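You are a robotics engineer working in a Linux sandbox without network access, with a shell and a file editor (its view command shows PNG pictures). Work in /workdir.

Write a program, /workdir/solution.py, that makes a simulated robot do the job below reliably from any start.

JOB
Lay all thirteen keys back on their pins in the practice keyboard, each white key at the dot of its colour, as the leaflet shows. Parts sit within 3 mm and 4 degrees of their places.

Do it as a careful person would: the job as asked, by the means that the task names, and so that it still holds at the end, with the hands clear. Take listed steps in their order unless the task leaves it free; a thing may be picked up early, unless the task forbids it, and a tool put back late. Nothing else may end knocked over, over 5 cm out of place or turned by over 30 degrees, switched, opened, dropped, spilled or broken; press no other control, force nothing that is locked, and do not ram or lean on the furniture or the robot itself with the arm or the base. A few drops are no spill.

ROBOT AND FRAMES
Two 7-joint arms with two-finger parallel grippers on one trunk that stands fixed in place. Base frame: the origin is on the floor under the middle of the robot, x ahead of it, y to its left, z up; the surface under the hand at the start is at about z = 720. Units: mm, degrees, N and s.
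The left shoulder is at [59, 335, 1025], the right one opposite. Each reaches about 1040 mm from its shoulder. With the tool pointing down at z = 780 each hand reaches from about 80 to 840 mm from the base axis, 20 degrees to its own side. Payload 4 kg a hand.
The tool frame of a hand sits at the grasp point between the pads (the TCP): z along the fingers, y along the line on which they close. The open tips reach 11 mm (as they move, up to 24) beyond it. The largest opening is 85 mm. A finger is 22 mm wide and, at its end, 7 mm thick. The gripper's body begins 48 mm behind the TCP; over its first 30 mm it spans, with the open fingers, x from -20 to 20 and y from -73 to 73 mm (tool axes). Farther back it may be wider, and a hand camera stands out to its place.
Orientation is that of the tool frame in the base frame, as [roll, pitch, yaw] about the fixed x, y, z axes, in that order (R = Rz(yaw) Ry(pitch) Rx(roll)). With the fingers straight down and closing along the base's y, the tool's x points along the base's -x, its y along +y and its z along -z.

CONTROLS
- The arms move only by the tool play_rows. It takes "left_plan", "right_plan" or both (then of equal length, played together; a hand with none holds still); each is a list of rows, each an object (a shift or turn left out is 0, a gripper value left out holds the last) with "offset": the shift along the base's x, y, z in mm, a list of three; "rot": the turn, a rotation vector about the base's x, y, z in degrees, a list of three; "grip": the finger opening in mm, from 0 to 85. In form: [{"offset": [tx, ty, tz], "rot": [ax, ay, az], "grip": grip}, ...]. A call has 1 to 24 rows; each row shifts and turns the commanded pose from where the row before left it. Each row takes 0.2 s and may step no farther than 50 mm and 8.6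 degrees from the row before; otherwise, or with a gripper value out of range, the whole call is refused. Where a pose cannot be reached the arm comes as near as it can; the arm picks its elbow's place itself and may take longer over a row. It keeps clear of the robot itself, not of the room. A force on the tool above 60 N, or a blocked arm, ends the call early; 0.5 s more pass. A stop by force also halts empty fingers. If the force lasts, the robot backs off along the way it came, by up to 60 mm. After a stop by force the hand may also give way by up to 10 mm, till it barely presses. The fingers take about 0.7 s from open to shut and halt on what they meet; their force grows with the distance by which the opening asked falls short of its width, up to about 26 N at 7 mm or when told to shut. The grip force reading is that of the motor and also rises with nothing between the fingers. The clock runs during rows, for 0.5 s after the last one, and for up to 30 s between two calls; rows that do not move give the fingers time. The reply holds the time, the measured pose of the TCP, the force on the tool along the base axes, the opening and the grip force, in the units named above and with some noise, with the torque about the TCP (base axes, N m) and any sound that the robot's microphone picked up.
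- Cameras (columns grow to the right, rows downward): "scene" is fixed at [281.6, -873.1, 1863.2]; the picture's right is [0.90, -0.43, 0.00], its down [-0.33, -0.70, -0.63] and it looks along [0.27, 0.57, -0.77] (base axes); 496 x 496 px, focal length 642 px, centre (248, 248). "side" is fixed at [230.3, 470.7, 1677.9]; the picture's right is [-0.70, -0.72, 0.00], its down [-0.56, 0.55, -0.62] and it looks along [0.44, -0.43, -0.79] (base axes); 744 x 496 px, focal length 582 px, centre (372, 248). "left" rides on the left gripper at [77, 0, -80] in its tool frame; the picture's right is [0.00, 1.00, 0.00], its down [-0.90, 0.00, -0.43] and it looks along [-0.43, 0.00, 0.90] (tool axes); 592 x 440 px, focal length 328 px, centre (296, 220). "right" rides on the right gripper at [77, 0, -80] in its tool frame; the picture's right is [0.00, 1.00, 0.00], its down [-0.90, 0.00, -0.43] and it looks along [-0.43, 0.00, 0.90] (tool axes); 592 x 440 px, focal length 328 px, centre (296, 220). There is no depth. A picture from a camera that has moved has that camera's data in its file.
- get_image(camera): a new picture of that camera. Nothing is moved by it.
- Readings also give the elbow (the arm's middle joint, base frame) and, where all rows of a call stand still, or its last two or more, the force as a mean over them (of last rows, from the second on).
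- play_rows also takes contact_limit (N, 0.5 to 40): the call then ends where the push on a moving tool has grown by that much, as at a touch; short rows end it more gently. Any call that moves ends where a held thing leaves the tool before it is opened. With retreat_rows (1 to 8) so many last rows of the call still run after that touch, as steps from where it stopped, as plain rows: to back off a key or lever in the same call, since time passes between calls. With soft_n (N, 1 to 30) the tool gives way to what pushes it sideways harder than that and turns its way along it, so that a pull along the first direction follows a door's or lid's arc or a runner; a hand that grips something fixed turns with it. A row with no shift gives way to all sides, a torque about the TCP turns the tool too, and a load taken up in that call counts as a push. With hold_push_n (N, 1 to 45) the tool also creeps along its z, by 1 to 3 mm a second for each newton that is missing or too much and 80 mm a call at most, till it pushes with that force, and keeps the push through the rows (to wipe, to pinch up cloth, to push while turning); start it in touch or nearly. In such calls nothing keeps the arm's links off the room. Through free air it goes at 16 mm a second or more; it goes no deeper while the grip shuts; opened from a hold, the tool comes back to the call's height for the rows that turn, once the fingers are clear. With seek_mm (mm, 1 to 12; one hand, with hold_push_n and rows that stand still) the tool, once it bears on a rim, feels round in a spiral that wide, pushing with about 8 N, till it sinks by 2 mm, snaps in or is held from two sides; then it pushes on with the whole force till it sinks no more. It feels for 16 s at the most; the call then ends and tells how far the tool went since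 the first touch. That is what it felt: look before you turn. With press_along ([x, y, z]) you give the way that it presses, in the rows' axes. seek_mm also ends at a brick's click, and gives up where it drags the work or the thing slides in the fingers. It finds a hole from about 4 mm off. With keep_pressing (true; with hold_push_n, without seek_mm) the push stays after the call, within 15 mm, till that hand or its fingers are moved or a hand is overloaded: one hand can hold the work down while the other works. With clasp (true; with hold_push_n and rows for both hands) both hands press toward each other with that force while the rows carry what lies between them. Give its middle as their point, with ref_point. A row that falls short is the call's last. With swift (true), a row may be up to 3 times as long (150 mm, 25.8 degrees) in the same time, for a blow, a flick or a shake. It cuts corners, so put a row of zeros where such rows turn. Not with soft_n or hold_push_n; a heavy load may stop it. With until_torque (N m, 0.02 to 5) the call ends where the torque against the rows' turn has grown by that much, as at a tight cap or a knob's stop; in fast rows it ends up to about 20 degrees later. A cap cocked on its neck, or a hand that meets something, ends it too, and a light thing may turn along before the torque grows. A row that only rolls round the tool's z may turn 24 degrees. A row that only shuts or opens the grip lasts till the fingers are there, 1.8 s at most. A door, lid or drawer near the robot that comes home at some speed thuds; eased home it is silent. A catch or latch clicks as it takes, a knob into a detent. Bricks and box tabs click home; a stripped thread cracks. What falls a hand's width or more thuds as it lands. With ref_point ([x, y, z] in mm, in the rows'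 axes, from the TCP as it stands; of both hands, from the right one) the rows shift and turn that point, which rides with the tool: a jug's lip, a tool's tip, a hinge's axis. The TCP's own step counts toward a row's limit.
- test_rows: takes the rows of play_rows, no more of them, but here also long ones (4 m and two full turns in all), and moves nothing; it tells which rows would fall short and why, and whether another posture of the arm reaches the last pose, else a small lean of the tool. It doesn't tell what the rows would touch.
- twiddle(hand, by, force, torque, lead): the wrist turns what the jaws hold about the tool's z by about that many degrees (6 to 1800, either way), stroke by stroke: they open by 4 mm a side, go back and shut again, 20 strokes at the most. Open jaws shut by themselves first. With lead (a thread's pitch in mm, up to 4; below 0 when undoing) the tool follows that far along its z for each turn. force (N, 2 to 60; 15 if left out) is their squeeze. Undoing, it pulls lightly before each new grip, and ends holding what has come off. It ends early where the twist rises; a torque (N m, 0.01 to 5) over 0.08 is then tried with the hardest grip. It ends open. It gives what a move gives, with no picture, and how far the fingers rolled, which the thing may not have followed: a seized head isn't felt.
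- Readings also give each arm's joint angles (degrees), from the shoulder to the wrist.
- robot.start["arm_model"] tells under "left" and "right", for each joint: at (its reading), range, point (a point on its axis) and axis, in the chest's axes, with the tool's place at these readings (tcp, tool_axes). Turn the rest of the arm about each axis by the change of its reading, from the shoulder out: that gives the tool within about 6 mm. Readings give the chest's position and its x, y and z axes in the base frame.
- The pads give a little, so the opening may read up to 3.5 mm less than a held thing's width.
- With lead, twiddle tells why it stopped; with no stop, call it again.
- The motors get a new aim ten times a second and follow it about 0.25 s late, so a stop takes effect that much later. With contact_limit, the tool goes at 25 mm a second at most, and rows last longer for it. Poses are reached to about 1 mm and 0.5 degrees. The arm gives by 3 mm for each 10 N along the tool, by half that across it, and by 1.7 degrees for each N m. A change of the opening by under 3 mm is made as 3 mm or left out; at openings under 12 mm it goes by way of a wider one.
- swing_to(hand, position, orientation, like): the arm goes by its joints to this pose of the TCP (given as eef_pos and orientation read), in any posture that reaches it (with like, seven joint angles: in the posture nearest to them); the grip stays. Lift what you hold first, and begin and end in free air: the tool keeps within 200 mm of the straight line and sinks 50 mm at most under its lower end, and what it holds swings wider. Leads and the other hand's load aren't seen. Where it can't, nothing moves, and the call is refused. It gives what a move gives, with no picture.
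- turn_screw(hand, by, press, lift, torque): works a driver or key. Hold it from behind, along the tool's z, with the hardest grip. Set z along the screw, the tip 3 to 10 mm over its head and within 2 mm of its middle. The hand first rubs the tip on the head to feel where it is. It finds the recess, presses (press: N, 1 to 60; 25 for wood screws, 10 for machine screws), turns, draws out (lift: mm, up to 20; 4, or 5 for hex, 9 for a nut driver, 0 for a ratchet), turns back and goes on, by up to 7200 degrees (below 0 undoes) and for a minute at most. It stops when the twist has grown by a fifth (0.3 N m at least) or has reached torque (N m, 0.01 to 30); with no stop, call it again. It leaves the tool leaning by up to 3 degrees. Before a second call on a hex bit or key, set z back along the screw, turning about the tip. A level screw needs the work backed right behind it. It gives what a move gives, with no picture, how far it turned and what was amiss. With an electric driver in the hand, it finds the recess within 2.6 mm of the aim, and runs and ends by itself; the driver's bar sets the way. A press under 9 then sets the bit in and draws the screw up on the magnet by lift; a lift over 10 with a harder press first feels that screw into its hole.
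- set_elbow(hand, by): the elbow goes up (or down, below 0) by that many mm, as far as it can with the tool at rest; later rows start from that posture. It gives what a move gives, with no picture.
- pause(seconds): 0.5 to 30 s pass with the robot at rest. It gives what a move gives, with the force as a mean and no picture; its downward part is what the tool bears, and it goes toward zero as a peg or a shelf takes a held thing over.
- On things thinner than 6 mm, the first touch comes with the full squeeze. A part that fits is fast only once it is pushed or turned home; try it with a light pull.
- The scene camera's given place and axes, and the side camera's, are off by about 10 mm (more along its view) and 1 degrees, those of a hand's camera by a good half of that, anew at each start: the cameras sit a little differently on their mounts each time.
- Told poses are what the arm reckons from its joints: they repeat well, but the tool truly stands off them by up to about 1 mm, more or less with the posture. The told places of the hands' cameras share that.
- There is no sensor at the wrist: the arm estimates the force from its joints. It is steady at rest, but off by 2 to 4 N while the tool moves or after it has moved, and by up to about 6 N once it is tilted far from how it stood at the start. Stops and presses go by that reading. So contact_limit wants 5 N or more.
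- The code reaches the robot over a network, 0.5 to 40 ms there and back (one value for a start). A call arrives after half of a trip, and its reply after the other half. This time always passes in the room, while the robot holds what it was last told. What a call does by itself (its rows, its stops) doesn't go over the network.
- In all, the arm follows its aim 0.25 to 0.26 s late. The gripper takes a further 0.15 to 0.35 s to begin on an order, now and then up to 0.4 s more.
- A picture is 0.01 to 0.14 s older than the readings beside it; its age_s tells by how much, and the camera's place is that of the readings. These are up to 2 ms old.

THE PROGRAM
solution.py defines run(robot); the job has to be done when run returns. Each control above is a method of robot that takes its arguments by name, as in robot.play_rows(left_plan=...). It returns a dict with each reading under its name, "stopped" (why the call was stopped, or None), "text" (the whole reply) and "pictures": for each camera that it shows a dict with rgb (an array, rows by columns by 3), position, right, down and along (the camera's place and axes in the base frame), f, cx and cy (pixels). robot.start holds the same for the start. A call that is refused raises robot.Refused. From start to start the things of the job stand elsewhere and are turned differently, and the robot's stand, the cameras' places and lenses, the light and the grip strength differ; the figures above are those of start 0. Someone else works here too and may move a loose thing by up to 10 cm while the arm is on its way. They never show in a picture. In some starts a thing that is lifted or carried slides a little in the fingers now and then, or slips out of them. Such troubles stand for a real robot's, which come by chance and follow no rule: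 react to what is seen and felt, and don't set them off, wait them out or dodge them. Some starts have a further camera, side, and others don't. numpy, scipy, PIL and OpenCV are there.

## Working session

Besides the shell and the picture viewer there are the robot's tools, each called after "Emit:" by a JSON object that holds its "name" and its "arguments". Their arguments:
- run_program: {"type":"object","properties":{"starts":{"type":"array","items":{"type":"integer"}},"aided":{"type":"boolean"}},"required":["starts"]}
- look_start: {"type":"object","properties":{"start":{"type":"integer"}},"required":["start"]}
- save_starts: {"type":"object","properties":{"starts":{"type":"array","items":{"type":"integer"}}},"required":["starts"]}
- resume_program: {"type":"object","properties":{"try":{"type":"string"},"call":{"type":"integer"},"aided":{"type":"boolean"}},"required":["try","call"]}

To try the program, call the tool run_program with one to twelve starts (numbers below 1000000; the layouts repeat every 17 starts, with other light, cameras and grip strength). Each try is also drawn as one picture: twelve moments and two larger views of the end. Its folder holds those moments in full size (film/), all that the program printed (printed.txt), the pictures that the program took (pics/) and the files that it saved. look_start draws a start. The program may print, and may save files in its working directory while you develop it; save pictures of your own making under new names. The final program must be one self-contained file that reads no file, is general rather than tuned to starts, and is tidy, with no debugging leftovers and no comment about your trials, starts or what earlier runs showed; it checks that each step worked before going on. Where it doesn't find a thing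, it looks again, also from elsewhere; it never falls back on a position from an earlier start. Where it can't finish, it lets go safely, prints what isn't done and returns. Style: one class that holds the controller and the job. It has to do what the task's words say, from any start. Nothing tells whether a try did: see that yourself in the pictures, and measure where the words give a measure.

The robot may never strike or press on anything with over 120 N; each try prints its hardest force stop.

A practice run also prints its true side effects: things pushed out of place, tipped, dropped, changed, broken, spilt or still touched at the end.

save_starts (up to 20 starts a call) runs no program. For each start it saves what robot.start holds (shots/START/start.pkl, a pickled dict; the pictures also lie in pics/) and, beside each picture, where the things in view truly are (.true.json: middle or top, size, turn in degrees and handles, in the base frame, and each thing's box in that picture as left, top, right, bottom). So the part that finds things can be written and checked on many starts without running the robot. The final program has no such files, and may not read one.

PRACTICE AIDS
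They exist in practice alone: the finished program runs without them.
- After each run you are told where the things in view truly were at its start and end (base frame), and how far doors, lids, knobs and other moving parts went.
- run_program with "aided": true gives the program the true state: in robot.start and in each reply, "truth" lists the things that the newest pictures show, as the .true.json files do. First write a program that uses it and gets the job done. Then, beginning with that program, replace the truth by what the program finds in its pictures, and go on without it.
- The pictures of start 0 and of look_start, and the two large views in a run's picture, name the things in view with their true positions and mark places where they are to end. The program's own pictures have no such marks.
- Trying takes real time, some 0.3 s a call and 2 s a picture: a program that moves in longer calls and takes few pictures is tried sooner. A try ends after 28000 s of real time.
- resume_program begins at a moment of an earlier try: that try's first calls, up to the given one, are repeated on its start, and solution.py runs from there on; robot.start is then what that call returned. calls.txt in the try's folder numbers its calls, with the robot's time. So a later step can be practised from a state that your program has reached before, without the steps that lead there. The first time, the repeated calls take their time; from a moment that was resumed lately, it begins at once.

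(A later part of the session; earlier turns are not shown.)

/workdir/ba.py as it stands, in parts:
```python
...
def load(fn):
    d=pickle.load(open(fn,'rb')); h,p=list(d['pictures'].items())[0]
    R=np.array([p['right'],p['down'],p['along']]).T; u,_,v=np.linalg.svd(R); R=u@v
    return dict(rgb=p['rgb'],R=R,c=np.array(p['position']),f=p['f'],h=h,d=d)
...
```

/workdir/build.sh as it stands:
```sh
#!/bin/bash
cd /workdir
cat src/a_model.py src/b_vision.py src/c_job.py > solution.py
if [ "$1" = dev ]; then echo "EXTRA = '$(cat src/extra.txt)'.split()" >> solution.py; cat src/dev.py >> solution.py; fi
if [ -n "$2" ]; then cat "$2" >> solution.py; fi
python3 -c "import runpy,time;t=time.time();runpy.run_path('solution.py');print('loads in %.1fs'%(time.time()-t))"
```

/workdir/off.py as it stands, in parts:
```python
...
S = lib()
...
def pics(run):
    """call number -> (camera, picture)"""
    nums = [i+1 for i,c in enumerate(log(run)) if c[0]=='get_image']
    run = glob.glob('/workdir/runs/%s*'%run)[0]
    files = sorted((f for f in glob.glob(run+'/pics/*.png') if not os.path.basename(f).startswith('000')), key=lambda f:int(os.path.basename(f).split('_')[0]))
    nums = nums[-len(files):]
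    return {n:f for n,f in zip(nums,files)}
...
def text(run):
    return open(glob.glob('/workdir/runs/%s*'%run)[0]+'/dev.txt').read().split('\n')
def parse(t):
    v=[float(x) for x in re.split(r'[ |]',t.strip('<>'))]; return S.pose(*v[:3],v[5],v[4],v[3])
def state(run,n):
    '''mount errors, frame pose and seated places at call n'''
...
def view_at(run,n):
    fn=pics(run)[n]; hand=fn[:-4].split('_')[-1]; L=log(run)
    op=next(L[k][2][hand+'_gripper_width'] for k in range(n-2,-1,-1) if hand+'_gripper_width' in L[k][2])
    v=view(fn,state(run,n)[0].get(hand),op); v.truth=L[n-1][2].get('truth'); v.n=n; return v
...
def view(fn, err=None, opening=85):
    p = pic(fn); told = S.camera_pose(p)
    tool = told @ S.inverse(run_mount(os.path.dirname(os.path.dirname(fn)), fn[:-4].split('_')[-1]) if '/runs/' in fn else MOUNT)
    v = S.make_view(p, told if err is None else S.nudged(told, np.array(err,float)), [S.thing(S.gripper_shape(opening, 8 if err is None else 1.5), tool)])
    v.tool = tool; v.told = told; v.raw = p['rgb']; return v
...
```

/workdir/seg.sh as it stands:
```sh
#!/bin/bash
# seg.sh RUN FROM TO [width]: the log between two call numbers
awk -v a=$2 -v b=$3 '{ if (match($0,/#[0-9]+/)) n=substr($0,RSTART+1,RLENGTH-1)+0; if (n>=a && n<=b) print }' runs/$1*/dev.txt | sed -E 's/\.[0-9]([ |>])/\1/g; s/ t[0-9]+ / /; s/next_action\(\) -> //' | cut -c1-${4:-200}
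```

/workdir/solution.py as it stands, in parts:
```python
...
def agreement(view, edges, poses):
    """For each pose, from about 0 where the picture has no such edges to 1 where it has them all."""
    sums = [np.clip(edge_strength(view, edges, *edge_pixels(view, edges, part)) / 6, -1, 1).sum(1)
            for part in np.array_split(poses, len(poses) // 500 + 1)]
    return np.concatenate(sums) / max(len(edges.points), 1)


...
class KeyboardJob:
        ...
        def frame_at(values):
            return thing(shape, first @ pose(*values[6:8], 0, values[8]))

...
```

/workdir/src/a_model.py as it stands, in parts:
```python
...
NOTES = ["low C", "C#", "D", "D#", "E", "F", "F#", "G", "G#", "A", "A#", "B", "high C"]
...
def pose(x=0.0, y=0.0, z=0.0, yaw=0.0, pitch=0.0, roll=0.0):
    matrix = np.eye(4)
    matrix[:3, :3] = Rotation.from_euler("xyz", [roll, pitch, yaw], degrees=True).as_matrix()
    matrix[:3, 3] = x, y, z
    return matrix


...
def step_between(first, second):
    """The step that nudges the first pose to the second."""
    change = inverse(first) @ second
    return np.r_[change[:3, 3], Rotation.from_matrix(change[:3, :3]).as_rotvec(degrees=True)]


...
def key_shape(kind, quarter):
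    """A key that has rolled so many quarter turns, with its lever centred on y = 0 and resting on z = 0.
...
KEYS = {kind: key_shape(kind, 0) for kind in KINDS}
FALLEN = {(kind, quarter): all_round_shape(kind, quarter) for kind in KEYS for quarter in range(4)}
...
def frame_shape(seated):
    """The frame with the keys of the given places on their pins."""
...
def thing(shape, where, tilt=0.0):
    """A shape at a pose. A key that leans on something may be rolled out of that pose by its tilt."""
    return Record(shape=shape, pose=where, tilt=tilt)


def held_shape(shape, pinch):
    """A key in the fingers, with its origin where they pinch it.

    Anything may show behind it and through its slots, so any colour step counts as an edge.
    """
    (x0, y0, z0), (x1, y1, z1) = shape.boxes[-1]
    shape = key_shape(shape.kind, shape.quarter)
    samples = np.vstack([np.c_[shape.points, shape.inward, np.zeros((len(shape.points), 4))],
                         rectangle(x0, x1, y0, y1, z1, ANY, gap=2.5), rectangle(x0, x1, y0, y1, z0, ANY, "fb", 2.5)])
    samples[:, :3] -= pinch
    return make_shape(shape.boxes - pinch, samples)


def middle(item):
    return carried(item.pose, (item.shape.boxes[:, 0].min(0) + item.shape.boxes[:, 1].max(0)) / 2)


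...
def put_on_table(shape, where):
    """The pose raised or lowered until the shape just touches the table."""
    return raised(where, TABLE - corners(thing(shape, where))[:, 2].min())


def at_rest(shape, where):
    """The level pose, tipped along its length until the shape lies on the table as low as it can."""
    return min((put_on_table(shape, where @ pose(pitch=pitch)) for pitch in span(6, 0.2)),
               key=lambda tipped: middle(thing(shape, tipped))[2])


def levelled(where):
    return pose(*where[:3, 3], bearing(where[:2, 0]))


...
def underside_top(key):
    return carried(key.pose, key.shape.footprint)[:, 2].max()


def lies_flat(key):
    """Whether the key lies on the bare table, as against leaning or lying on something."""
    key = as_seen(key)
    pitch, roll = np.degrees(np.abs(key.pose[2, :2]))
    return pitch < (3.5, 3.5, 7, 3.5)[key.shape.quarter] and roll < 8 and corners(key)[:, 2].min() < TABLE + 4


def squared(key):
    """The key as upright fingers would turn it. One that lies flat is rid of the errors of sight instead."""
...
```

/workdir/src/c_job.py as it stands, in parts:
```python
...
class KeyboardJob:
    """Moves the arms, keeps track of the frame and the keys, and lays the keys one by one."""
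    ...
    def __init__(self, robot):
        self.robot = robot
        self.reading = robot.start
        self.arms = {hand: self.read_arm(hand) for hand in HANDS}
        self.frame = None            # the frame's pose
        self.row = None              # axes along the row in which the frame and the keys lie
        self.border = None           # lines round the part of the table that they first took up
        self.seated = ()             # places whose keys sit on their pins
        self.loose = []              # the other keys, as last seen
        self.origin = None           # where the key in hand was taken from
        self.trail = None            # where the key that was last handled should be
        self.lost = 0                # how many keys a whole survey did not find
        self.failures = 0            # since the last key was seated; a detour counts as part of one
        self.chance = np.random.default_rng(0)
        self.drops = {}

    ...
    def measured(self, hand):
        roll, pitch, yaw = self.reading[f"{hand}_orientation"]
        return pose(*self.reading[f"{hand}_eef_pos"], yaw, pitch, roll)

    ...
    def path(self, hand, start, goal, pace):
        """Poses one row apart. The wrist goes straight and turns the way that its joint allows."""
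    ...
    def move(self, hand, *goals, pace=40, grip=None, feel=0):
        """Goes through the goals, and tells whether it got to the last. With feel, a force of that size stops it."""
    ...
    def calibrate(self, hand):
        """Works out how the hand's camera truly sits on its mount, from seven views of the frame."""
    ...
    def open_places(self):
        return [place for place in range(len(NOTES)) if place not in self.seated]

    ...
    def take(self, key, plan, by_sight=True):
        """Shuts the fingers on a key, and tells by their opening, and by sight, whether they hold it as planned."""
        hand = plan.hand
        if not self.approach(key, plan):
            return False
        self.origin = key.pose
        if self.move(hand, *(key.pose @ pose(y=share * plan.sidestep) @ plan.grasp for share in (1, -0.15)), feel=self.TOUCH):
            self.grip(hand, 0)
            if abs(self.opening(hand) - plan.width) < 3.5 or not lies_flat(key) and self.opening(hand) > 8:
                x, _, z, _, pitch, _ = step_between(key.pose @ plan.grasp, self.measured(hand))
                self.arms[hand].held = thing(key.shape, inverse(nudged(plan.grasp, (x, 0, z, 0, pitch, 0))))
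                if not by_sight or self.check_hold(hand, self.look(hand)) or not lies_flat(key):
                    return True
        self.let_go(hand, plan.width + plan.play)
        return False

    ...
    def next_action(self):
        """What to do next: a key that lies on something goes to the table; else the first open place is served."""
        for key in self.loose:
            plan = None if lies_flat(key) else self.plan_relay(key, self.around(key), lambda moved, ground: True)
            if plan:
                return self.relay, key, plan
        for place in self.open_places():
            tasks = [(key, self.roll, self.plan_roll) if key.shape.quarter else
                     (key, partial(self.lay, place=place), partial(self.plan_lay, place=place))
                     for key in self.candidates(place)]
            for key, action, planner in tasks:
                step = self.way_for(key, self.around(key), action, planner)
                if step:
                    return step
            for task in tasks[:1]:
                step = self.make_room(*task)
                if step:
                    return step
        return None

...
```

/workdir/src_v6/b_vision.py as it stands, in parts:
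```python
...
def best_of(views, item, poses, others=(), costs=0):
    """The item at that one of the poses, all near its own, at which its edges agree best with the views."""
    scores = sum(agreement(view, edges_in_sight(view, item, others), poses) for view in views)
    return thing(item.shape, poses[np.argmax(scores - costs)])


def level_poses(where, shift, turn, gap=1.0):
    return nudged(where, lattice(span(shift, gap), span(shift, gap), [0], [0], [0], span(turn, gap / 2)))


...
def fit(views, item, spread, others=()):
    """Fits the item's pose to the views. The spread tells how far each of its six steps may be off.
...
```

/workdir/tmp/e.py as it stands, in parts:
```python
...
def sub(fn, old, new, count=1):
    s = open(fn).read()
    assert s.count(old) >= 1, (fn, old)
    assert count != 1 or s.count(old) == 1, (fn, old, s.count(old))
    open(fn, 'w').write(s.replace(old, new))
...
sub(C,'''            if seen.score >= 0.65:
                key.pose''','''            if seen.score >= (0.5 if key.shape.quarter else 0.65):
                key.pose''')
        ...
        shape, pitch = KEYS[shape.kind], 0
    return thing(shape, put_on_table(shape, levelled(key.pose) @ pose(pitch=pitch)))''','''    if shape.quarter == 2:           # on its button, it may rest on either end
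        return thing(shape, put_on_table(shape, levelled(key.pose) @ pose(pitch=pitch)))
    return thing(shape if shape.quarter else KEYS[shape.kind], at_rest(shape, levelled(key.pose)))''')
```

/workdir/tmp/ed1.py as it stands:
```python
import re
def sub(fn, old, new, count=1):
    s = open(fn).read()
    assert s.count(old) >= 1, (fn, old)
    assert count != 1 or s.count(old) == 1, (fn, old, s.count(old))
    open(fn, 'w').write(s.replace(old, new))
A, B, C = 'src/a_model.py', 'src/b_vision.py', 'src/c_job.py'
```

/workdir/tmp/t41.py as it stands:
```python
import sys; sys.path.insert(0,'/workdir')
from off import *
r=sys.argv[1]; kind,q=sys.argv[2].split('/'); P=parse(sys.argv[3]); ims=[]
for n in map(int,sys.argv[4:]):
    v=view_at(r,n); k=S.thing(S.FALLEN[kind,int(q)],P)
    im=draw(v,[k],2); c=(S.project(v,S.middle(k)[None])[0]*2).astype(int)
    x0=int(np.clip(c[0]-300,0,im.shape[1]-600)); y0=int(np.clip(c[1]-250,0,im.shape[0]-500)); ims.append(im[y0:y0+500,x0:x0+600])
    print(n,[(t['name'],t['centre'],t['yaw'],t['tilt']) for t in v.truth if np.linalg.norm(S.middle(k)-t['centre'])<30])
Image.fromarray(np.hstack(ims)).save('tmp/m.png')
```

```bash
cd /workdir && ./seg.sh 018_start109 266 289 210; echo; ./seg.sh 018_start102 260 312 210; echo;  ./seg.sh 018_start106 368 400 210; echo; ./seg.sh 018_start117 353 367 210; ./seg.sh 018_start110 355 366 210
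```

```text
#266 set_down(left, <640 146 720|0 0 178>) -> True 
#266 relay(E/1<695 175 720|-0 0 177>, plan(left c=10 tip=[29. -0.  5.] 180 -15 180>)) -> True 
   fallen [268, 270, 272]: ['E'] -> E/1<640 145 721|4 -0 178> s=0.93 n=136 merit 0.93 (6s)
#272 search_at([654 151 720. ]) -> None missing []; black/0(724,226,3) high C/0(664,-239,2) A/0(701,-151,3) black/0(689,353,-1) G/0(644,304,2) black/0(659,455,-2) F/0(760,-410,10) B/0(715,264,3) E/1(655,150,178
#272 [roll E/1<640 145 720|0 0 178> plan(left c=22 tip=[  0. -19.   5.] 180 20 -90>)] 
#277 approach(E/1<640 145 720|-0 -0 178>, plan(left c=22 tip=[  0. -19.   5.] 180 20 -90>)) -> False s=0.45 n=186
#277 take(E/1<640 145 720|-0 -0 178>, plan(left c=22 tip=[  0. -19.   5.] 180 20 -90>)) -> False s=0.45 n=186 w=25 q=[10.2, 53.9, 11.2, 74.8, -35.6, 56.8, -70.7]
#277 roll(E/1<640 145 720|-0 -0 178>, plan(left c=22 tip=[  0. -19.   5.] 180 20 -90>)) -> False 
   fallen [280, 282, 284]: ['E'] -> E/1<641 146 722|-2 0 178> s=0.87 n=133 merit 0.87 (6s)
#284 search_at([654.94 150.36 720.  ]) -> None missing []; black/0(724,226,3) high C/0(664,-239,2) A/0(701,-151,3) black/0(689,353,-1) G/0(644,304,2) black/0(659,455,-2) F/0(760,-410,10) B/0(715,264,3) E/1(655,
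#284 [roll E/1<641 146 720|0 0 178> plan(left c=22 tip=[  0. -19.   5.] 180 20 -90>)] 
#289 approach(E/1<640 145 720|-0 0 178>, plan(left c=22 tip=[  0. -19.   5.] 180 20 -90>)) -> False s=0.47 n=186
#289 take(E/1<640 145 720|-0 0 178>, plan(left c=22 tip=[  0. -19.   5.] 180 20 -90>)) -> False s=0.47 n=186 w=26 q=[10.8, 54.1, 12.4, 74.6, -36.5, 57.3, -70.2]
#289 roll(E/1<640 145 720|-0 0 178>, plan(left c=22 tip=[  0. -19.   5.] 180 20 -90>)) -> False 
   fallen [292, 294, 296]: ['E'] -> E/1<641 146 722|-3 0 178> s=0.80 n=147 merit 0.80 (6s)

   STOP #264 stopped in row 10 (left hand): the force on the tool changed by as much as was asked; the 
#264 move(left, <655 87 750|180 0 -5>) -> False at <655 86 756|179 0 -5> q=[21.0, 62.0, -2.4, 57.9, 2.3, 60.1, -18.1] F=[-0.9, -1.0, 0.3]
#265 stroke(left, <657 102 756|179 0 -5>) -> True <658 98 756|179 -0 -5>[-0.4, -2.6, 7.3]
#266 move(left, <658 98 806|179 -0 -5>) -> False at <657 103 800|179 0 -5> q=[19.4, 58.0, -2.7, 58.2, 2.1, 63.7, -16.5] F=[-1.7, 0.4, -1.2]
#266 drag(E/1<681 84 720|-0 0 -5>, plan(left c=2 tip=[-26.   0.  13.] 180 0 0>)) -> True 
   fallen [268, 270, 272]: ['E'] -> E/1<683 96 720|-1 0 -4> s=0.90 n=133 merit 0.90 (6s)
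#272 search_at([667   80.95 720.  ]) -> None missing []; black/0(722,147,-4) high C/0(679,-315,-2) F/0(665,-466,-14) A/0(723,-223,-6) G/0(698,256,-5) black/0(672,-409,-5) black/0(743,-276,-4) B/0(647,200,0) E/1
#272 [drag E/1<684 96 720|0 0 -4> plan(left c=2 tip=[-26.   0.  13.] 180 0 -90>)] 
#276 approach(E/1<683 96 720|0 -0 -4>, plan(left c=2 tip=[-26.   0.  13.] 180 0 -90>)) -> False s=0.49 n=192
#276 drag(E/1<683 96 720|0 -0 -4>, plan(left c=2 tip=[-26.   0.  13.] 180 0 -90>)) -> False 
   fallen [278, 280, 282]: ['E'] -> E/1<684 96 720|-0 0 -4> s=0.89 n=135 merit 0.89 (5s)
#282 search_at([669.62  92.84 720.  ]) -> None missing []; black/0(722,147,-4) high C/0(679,-315,-2) F/0(665,-466,-14) A/0(723,-223,-6) G/0(698,256,-5) black/0(672,-409,-5) black/0(743,-276,-4) B/0(647,200,0) E
#282 [drag E/1<684 97 720|0 0 -4> plan(left c=4 tip=[-26.   0.  13.] 180 0 -90>)] 
   STOP #288 stopped in row 10 (left hand): the force on the tool changed by as much as was asked; the 
#288 move(left, <657 98 750|-180 0 -94>) -> False at <657 98 756|-179 -0 -94> q=[11.1, 64.2, -24.7, 58.4, 25.2, 62.0, 59.4] F=[-3.5, 0.3, 1.1]
#289 stroke(left, <658 114 756|-179 -0 -94>) -> True <660 112 756|-179 -0 -94>[-3.6, 0.6, 8.5]
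#290 drag(E/1<683 96 720|0 -0 -4>, plan(left c=4 tip=[-26.   0.  13.] 180 0 -90>)) -> True 
   fallen [292, 294, 296]: ['E'] -> E/1<687 111 719|-0 0 -0> s=0.82 n=142 merit 0.82 (6s)
#296 search_at([669   93.01 720.  ]) -> None missing []; black/0(722,147,-4) high C/0(679,-315,-2) F/0(665,-466,-14) A/0(723,-223,-6) G/0(698,256,-5) black/0(672,-409,-5) black/0(743,-276,-4) B/0(647,200,0) E/1
#296 [roll E/1<687 111 720|0 0 -0> plan(left c=10 tip=[  0. -20.   3.] 180 10 -90>)] 
#300 approach(E/1<686 110 720|-0 -0 -0>, plan(left c=10 tip=[  0. -20.   3.] 180 10 -90>)) -> False s=0.47 n=171
#300 take(E/1<686 110 720|-0 -0 -0>, plan(left c=10 tip=[  0. -20.   3.] 180 10 -90>)) -> False s=0.47 n=171 w=26 q=[20.8, 70.2, -18.4, 36.5, 26.5, 80.5, 56.7]
#300 roll(E/1<686 110 720|-0 -0 -0>, plan(left c=10 tip=[  0. -20.   3.] 180 10 -90>)) -> False 
   fallen [302, 304, 306]: ['E'] -> E/1<687 110 720|-0 0 -0> s=0.81 n=135 merit 0.81 (6s)
#306 search_at([673  106.19 720.  ]) -> None missing []; black/0(722,147,-4) high C/0(679,-315,-2) F/0(665,-466,-14) A/0(723,-223,-6) G/0(698,256,-5) black/0(672,-409,-5) black/0(743,-276,-4) B/0(647,200,0) E/1
#306 [roll E/1<687 111 720|0 0 -0> plan(left c=10 tip=[  0. -20.   3.] 180 10 -90>)] 
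#310 approach(E/1<686 110 720|0 -0 -0>, plan(left c=10 tip=[  0. -20.   3.] 180 10 -90>)) -> False s=0.48 n=171
#310 take(E/1<686 110 720|0 -0 -0>, plan(left c=10 tip=[  0. -20.   3.] 180 10 -90>)) -> False s=0.48 n=171 w=26 q=[20.4, 70.3, -19.8, 36.3, 27.8, 80.8, 56.6]
#310 roll(E/1<686 110 720|0 -0 -0>, plan(left c=10 tip=[  0. -20.   3.] 180 10 -90>)) -> False 
   fallen [312, 314, 316]: ['E'] -> E/1<687 110 720|-0 0 -0> s=0.79 n=135 merit 0.79 (6s)

#368 search_at([ 577.69 -288.63  720.  ]) -> None missing []; high C/0(351,-660,-45) B/0(651,-260,-47) A/0(365,-541,-47) black/3(272,-727,-50) black/1(578,-289,-47)
#368 [roll black/1<589 -291 720|0 0 -47> plan(right c=6 tip=[  0. -12.   9.] 180 -48 90>)] 
#371 swing(right, <567 -311 910|180 -48 43>) -> True 
   STOP #377 stopped in row 10 (right hand): the force on the tool changed by as much as was asked; the
#377 move(right, <564 -314 744|180 -48 43>) -> False at <565 -314 744|179 -47 43> q=[-21.2, 54.6, 1.6, 121.5, -111.8, 47.0, 175.1] F=[-0.7, -0.3, 1.5]
#379 take(black/1<588 -292 720|0 -0 -47>, plan(right c=6 tip=[  0. -12.   9.] 180 -48 90>)) -> False s=0.63 n=85 w=25 q=[-21.5, 46.8, 1.3, 122.7, -105.2, 44.7, 166.3]
#379 roll(black/1<588 -292 720|0 -0 -47>, plan(right c=6 tip=[  0. -12.   9.] 180 -48 90>)) -> False 
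#382 swing(right, <510 -294 983|180 -25 4>) -> True 
   fallen [384, 386, 388]: ['black'] -> black/1<589 -291 719|1 -0 -47> s=0.81 n=103 merit 0.81 (4s)
#388 search_at([ 577.57 -288.88  720.  ]) -> None missing []; high C/0(351,-660,-45) B/0(651,-260,-47) A/0(365,-541,-47) black/3(272,-727,-50) black/1(578,-289,-47)
#388 [roll black/1<589 -291 720|0 0 -47> plan(right c=6 tip=[  0. -12.   9.] 180 -48 90>)] 
#391 swing(right, <568 -311 910|180 -48 43>) -> True 
   STOP #397 stopped in row 10 (right hand): the force on the tool changed by as much as was asked; the
#397 move(right, <564 -314 744|180 -48 43>) -> False at <566 -315 745|179 -47 42> q=[-21.5, 54.8, 1.4, 121.5, -112.0, 47.3, 175.1] F=[-0.1, -1.0, 1.8]
#399 take(black/1<588 -292 720|-0 -0 -47>, plan(right c=6 tip=[  0. -12.   9.] 180 -48 90>)) -> False s=0.67 n=83 w=26 q=[-21.9, 47.0, 1.1, 122.6, -105.6, 44.9, 166.5]
#399 roll(black/1<588 -292 720|-0 -0 -47>, plan(right c=6 tip=[  0. -12.   9.] 180 -48 90>)) -> False 

#353 search_at([ 636.86 -278.64  720.  ]) -> None missing []; high C/0(384,-645,-38) B/0(703,-252,-41) black/3(636,-279,-38)
#353 [roll black/3<639 -289 720|0 0 -37> plan(right c=3 tip=[ 0. 20.  4.] 180 15 90>)] 
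#360 take(black/3<640 -290 720|0 -0 -37>, plan(right c=3 tip=[ 0. 20.  4.] 180 15 90>)) -> True s=0.79 n=121 w=18 q=[19.4, 66.3, 22.5, 54.6, -10.5, 72.3, 49.1]
   STOP #362 stopped in row 5 (right hand): the force on the tool changed by as much as was asked; the 
#362 move(right, <632 -299 761|-180 -56 52>) -> False at <632 -299 771|179 -54 52> q=[-53.0, 72.6, -50.3, 103.9, -41.2, 10.7, 127.4] F=[-0.1, -0.2, -0.5]
   STOP #363 stopped in row 3 (right hand): the force on the tool changed by as much as was asked; the 
#363 move(right, <632 -299 762|179 -54 52>) -> False at <631 -299 770|179 -53 52> q=[-52.2, 71.8, -49.6, 103.9, -41.1, 10.6, 126.5] F=[0.8, -0.1, -2.0]
#365 roll(black/3<640 -290 720|0 -0 -37>, plan(right c=3 tip=[ 0. 20.  4.] 180 15 90>)) -> False 
#367 search_at([ 631.82 -283   720.  ]) -> None missing []; high C/0(384,-645,-38) black/0(628,-288,-38) B/0(703,-252,-41)
#367 [lay{'place': 10} black/0<635 -294 720|0 0 -37> s=1.00 n=79 plan(right c=18 tip=[27.  0.  6.] 180 -15 0>)] 
#358 frame_in(view358, <543 -471 720|0 0 -41>) -> <543 -471 720|-0 0 -41> s=0.93 n=507
#358 sits(view358, 9) -> True s=0.97 n=112 [ 0.04 -0.47  0.74 -0.13  0.04 -0 ]
#358 inspect([9]) -> True 
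#358 lay(A/0<412 -555 720|-0 -0 -49> s=1.00 n=115, plan(right c=19 tip=[48.  0.  6.] 180 -15 0>)) -> True 
#358 [drag black/1<388 -624 724|0 -0 -46> plan(right c=2 tip=[-26.   0.  12.] 180 0 0>)] 
#365 drag(black/1<388 -624 723|0 -0 -46>, plan(right c=2 tip=[-26.   0.  12.] 180 0 0>)) -> False 
   fallen [367, 369, 371]: ['black'] -> black/1<389 -623 721|3 -0 -46> s=0.91 n=104 merit 0.91 (5s)
```

```bash
cd /workdir && grep -E "^#277 .*approach" runs/018_start109/dev.txt | cut -c1-120;  grep -E "^#300 .*approach" runs/018_start102/dev.txt | cut -c1-120; P1=$(grep -E "^#277 .*approach" runs/018_start109/dev.txt | grep -o '<[^>]*>' | head -1);  P2=$(grep -E "^#300 .*approach" runs/018_start102/dev.txt | grep -o '<[^>]*>' | head -1); python3 tmp/t41.py 018_start109 E/1 "$P1" 272 275 277 >/dev/null; cp tmp/m.png tmp/m1.png;  python3 tmp/t41.py 018_start102 E/1 "$P2" 296 298 300 >/dev/null;  python3 -c "
from PIL import Image; import numpy as np
Image.fromarray(np.vstack([np.array(Image.open('tmp/m1.png')),np.array(Image.open('tmp/m.png'))])).save('tmp/m.png')"
```

```text
#277 t514 approach(E/1<640.5 145.6 720.0|-0.0 -0.0 178.5>, plan(left c=22.6 tip=[  0. -19.   5.] 180.0 20.0 -90.0>)) -> 
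#300 t588 approach(E/1<686.7 110.6 720.0|-0.0 -0.0 -0.5>, plan(left c=10.2 tip=[  0. -20.   3.] 180.0 10.0 -90.0>)) -> F
```

View /workdir/tmp/m.png

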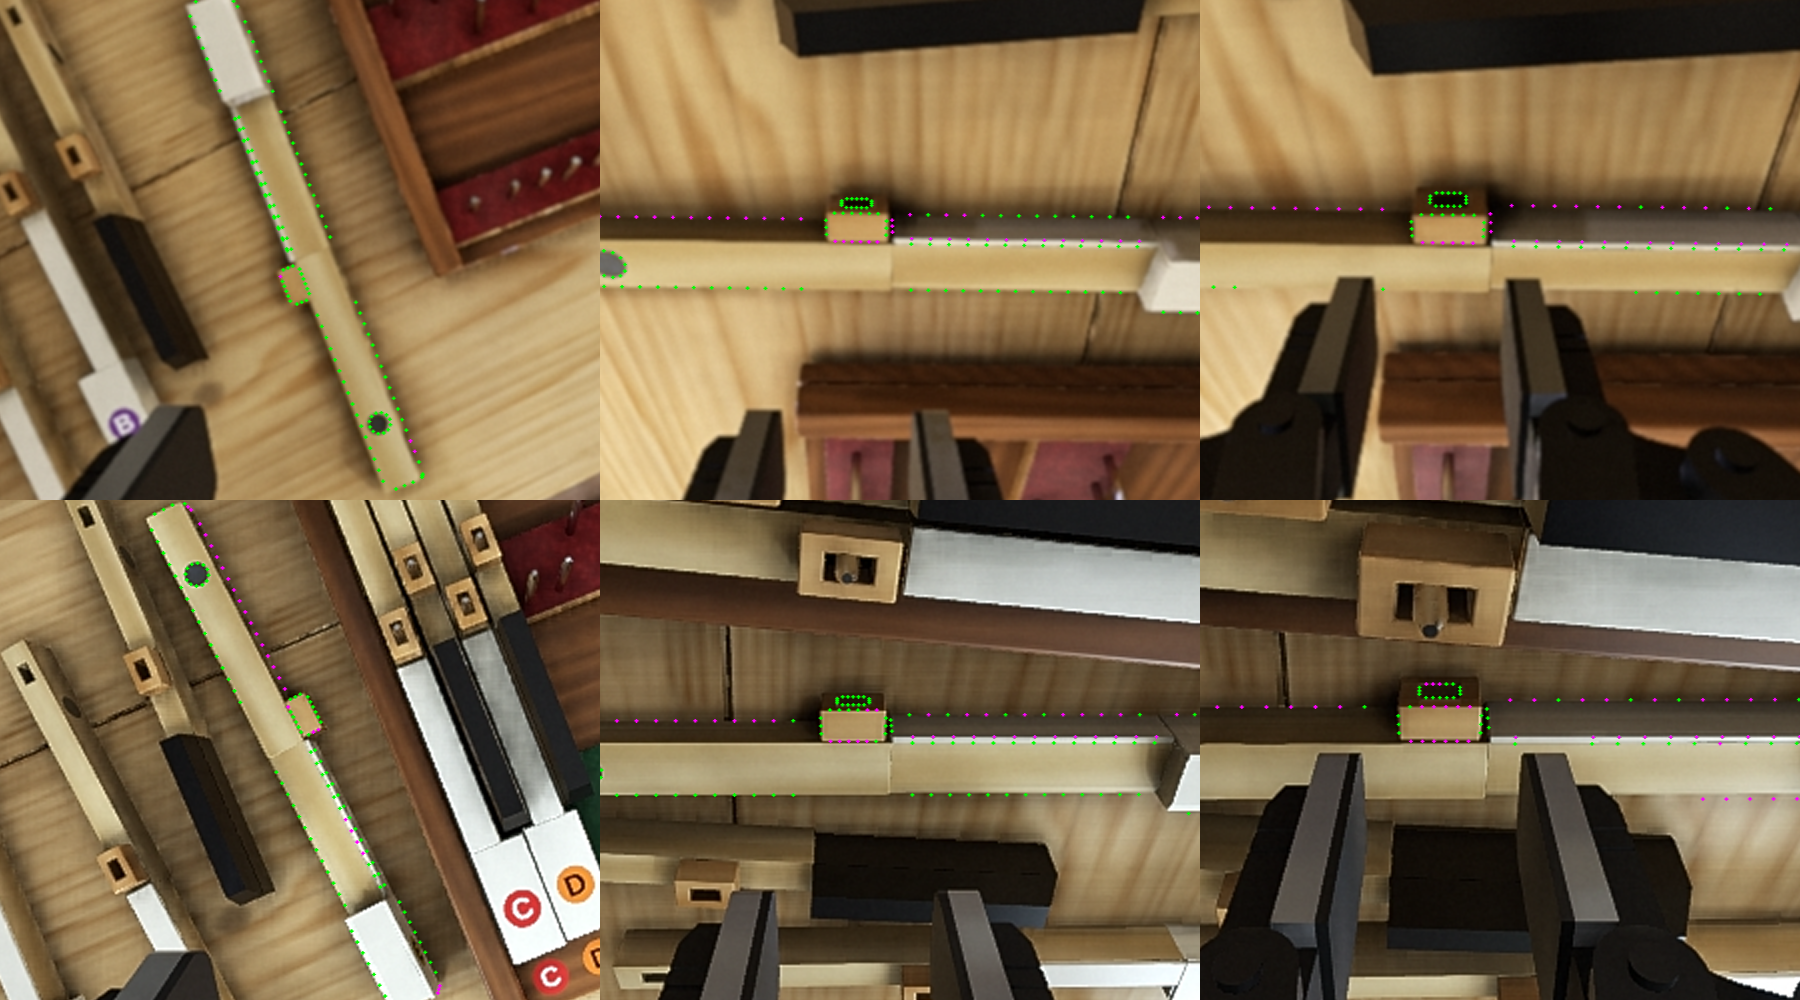

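```bash
cd /workdir && cat > tmp/t45.py <<'E'
import sys; sys.path.insert(0,'/workdir')
from off import *
R=[]; seen=set()
for run in sorted(glob.glob('runs/01[5678]*'))[int(sys.argv[1])::2]:
    r=os.path.basename(run); P=pics(r); n0=None
    for l in text(r):
        m=re.match(r'#(\d+) t\d+ next_action\(\) -> \[(roll|relay|drag) (.*?)/([123])(<.*?>)',l)
        if not m: continue
        n=int(m.group(1)); kind,q,p=m.group(3),int(m.group(4)),parse(m.group(5))
        k=S.thing(S.FALLEN[kind,q],p)
        if not S.lies_flat(k) or S.underside_top(k)>735 and q!=2: continue
        tag=(r,kind,q,m.group(2),round(p[0,3]/15),round(p[1,3]/15))
        if tag in seen: continue
        seen.add(tag); p=S.squared(k).pose
        _,frame,seated=state(r,n); kb=[S.thing(S.frame_shape(seated),frame)]
        for nn in [x for x in sorted(P) if x>n][:2]:
            v=view_at(r,nn)
            if v.camera[2,3]>990: break
            if not any(np.linalg.norm(S.middle(k)-t['centre'])<8 for t in v.truth): continue
            row=[]
            for sh,off in ((S.FALLEN[kind,q],np.eye(4)),(S.key_shape(kind,q),np.eye(4)),(S.key_shape(kind,q),S.pose(55,0)),(S.key_shape(kind,q),S.pose(-30,40))):
                f=S.fit([v],S.best_of([v],S.thing(sh,p@off),S.level_poses(p@off,5,2),kb),S.ON_TABLE,kb)
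                row+=[f.score,f.count,np.linalg.norm(S.step_between(p,f.pose)[:2])]
            R.append(row)
            if row[3]<.68 or row[5]>3 or row[6]>.55: print(r[1:],nn,m.group(2),kind,q,np.array(row)[[0,1,2,3,4,5,6,9]])
R=np.array(R); print(len(R)); print(np.percentile(R,[0,10,50,90,100],axis=0)[:,[0,1,2,3,4,5,6,9]])
E
export OMP_NUM_THREADS=1 OPENBLAS_NUM_THREADS=1; timeout 550 python3 tmp/t45.py 0 > tmp/o0.txt 2>&1 & timeout 550 python3 tmp/t45.py 1 > tmp/o1.txt 2>&1; wait; cat tmp/o0.txt tmp/o1.txt
```

```text
15_start69 319 relay black 1 [ 0.66 92.    0.47  0.66 92.    0.47  0.15  0.13]
15_start69 341 roll black 1 [  0.61 129.     0.52   0.68  83.     0.35   0.24   0.08]
15_start81 157 relay D 1 [ 0.46 93.    5.47  0.46 93.    5.47  0.27  0.12]
15_start81 159 relay D 1 [ 0.33 65.    6.1   0.33 65.    6.1   0.34  0.  ]
18_start110 360 drag black 1 [ 0.56 78.    2.3   0.56 78.    2.3   0.29  0.12]
18_start110 362 drag black 1 [ 0.48 65.    2.32  0.48 65.    2.32  0.21  0.08]
93
[[  0.33  32.     0.05   0.33  32.     0.06   0.07  -0.12]
 [  0.6   65.     0.26   0.73  60.2    0.24   0.18   0.01]
 [  0.82  96.     0.59   0.88  88.     0.67   0.3    0.15]
 [  0.94 180.6    1.29   0.95 120.2    1.43   0.44   0.32]
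 [  0.97 201.     6.1    0.98 131.     6.1    0.53   0.66]]
15_start71 168 relay black 3 [ 0.68 86.    2.05  0.68 86.    2.05  0.33  0.15]
15_start71 170 relay black 3 [ 0.52 72.    2.32  0.52 72.    2.32  0.23  0.  ]
16_start100 251 roll G 3 [  0.65 198.     3.58   0.9  128.     3.71   0.26   0.25]
16_start100 253 roll G 3 [  0.62 181.     5.24   0.88 110.     5.35   0.3    0.29]
108
[[  0.47  31.     0.04   0.52  32.     0.04   0.07  -0.22]
 [  0.59  61.8    0.18   0.74  54.8    0.18   0.14   0.05]
 [  0.82 120.     0.55   0.9   88.     0.64   0.27   0.17]
 [  0.95 195.9    1.52   0.97 128.     1.56   0.37   0.36]
 [  0.98 201.     5.24   0.98 131.     5.35   0.45   0.56]]
```

```bash
cd /workdir && cat tmp/ed1.py > tmp/e.py && cat >> tmp/e.py <<'E'
sub(A,'''    if shape.quarter == 2:           # on its button, it may rest on either end
        return thing(shape, put_on_table(shape, levelled(key.pose) @ pose(pitch=pitch)))
    return thing(shape if shape.quarter else KEYS[shape.kind], at_rest(shape, levelled(key.pose)))''','''    shape = key_shape(shape.kind, shape.quarter)
    if shape.quarter == 2:           # on its button, it may rest on either end
        return thing(shape, put_on_table(shape, levelled(key.pose) @ pose(pitch=pitch)))
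    return thing(shape, at_rest(shape, levelled(key.pose)))''')
sub(C,'(0.5 if key.shape.quarter else 0.65)','(0.55 if key.shape.quarter else 0.65)')
sub(C,'''        if self.move(hand, *(key.pose @ pose(y=share * plan.sidestep) @ plan.grasp for share in (1, -0.15)), feel=self.TOUCH):
''','''        way_in = [key.pose @ pose(y=share * plan.sidestep) @ plan.grasp for share in (1, -0.15)]
        if self.move(hand, *way_in, feel=self.TOUCH) or np.linalg.norm((self.measured(hand) - way_in[-1])[:3, 3]) < 3:
''')
sub(C,'''        for place in self.open_places():
            tasks =''','''        for place in sorted(self.open_places(), key=lambda place: self.tries[place] // 7):
            self.tries[place] += 1
            tasks =''')
sub(C,'''        """What to do next: a key that lies on something goes to the table; else the first open place is served."""''','''        """What to do next. A key that lies on something goes to the table first.

        The places are served from left to right, but one that keeps failing is put off.
        """''')
sub(C,'''        self.chance =''','''        self.tries = [0] * len(NOTES)
        self.chance =''')
E
python3 tmp/e.py; cat > tmp/t46.py <<'E'
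import sys; sys.path.insert(0,'/workdir')
from off import *
r,n=sys.argv[1],int(sys.argv[2]); P=pics(r); ns=[k for k in sorted(P) if k<=n][-7:]
J=S.KeyboardJob(types.SimpleNamespace(start=pickle.load(open('shots/0/start.pkl','rb')))); J.frame=state(r,n)[1]
V=iter([view(P[k]) for k in ns]); J.view_of=lambda *a:next(V)
f0=S.fit
def fit(*a):
    x=f0(*a); print('%.2f %d'%(x.score,x.count),S.step_between(J.frame,x.pose)); return x
S.fit=fit; l0=S.optimize.least_squares
def ls(*a,**k):
    x=l0(*a,**k); print('    ',x.x); return x
S.optimize.least_squares=ls
print(ns,J.calibrate('left'))
E
python3 tmp/t46.py 018_start102 44
```

```text
0.90 355 [-0.03  2.74 13.08  0.51  0.17  0.04]
     [ 0.06  0.04 13.02  0.37  0.35  0.    0.76  0.38  0.04]
0.88 259 [0.73 0.01 0.09 0.08 0.05 0.02]
     [-0.12 -0.46 13.04  0.41  0.38  0.01  1.39  0.11  0.01]
0.81 277 [ 1.47 -1.23  0.87 -0.1  -0.13 -0.03]
     [-0.18  1.42 13.19  0.52  0.52  0.17 -0.01 -0.45 -0.15]
0.89 275 [ 0.02  1.66 -0.35 -0.11 -0.04 -0.07]
     [-0.57 -0.57 12.97  0.37  0.42 -0.2   1.46  0.4   0.22]
0.87 313 [ 1.53  0.91 -0.36  0.15 -0.11  0.24]
     [-0.46 -0.81 12.87  0.3   0.39 -0.28  1.47  0.49  0.29]
0.98 197 [0.86 0.68 0.46 0.16 0.01 0.38]
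     [-0.57 -0.77 12.91  0.32  0.42 -0.03  1.47  0.51  0.06]
0.98 270 [ 1.45  0.98 -0.44  0.11  0.02  0.09]
     [-0.93 -0.49 12.82  0.37  0.52 -0.03  1.42  0.54  0.07]
     [-0.97 -0.72 12.73  0.35  0.53 -0.02  1.53  0.57  0.07]
     [-0.95 -0.71 12.75  0.35  0.52 -0.02  1.51  0.58  0.07]
     [-0.97 -0.7  12.77  0.35  0.53 -0.02  1.5   0.6   0.08]
[29, 31, 33, 38, 40, 42, 44] False
```

```bash
cd /workdir && cat tmp/ed1.py > tmp/e.py && cat >> tmp/e.py <<'E'
sub(C,'''        if len(sights) < 6:
            return False''','''        if len(sights) < 6 or sights[-1][0] is not view:
            return False''')
sub(C,'''        if min(agreement(view, edges, frame_at(values).pose[None])[0] for view, edges in sights) < 0.55:''',
'''        if np.mean([agreement(view, edges, frame_at(values).pose[None]) for view, edges in sights]) < 0.6:''')
E
python3 tmp/e.py; python3 tmp/t46.py 018_start102 44 | tail -1; sed -i '$ s/.*/SEED, MOST, RATE, SPREAD, LIFT_RATE, ASIDE = 2, 6, 0.2, 130, 0.25, 8/' tmp/inject.py && ./build.sh dev tmp/inject.py && tail -1 solution.py
```

```text
[29, 31, 33, 38, 40, 42, 44] True
loads in 0.5s
SEED, MOST, RATE, SPREAD, LIFT_RATE, ASIDE = 2, 6, 0.2, 130, 0.25, 8
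```

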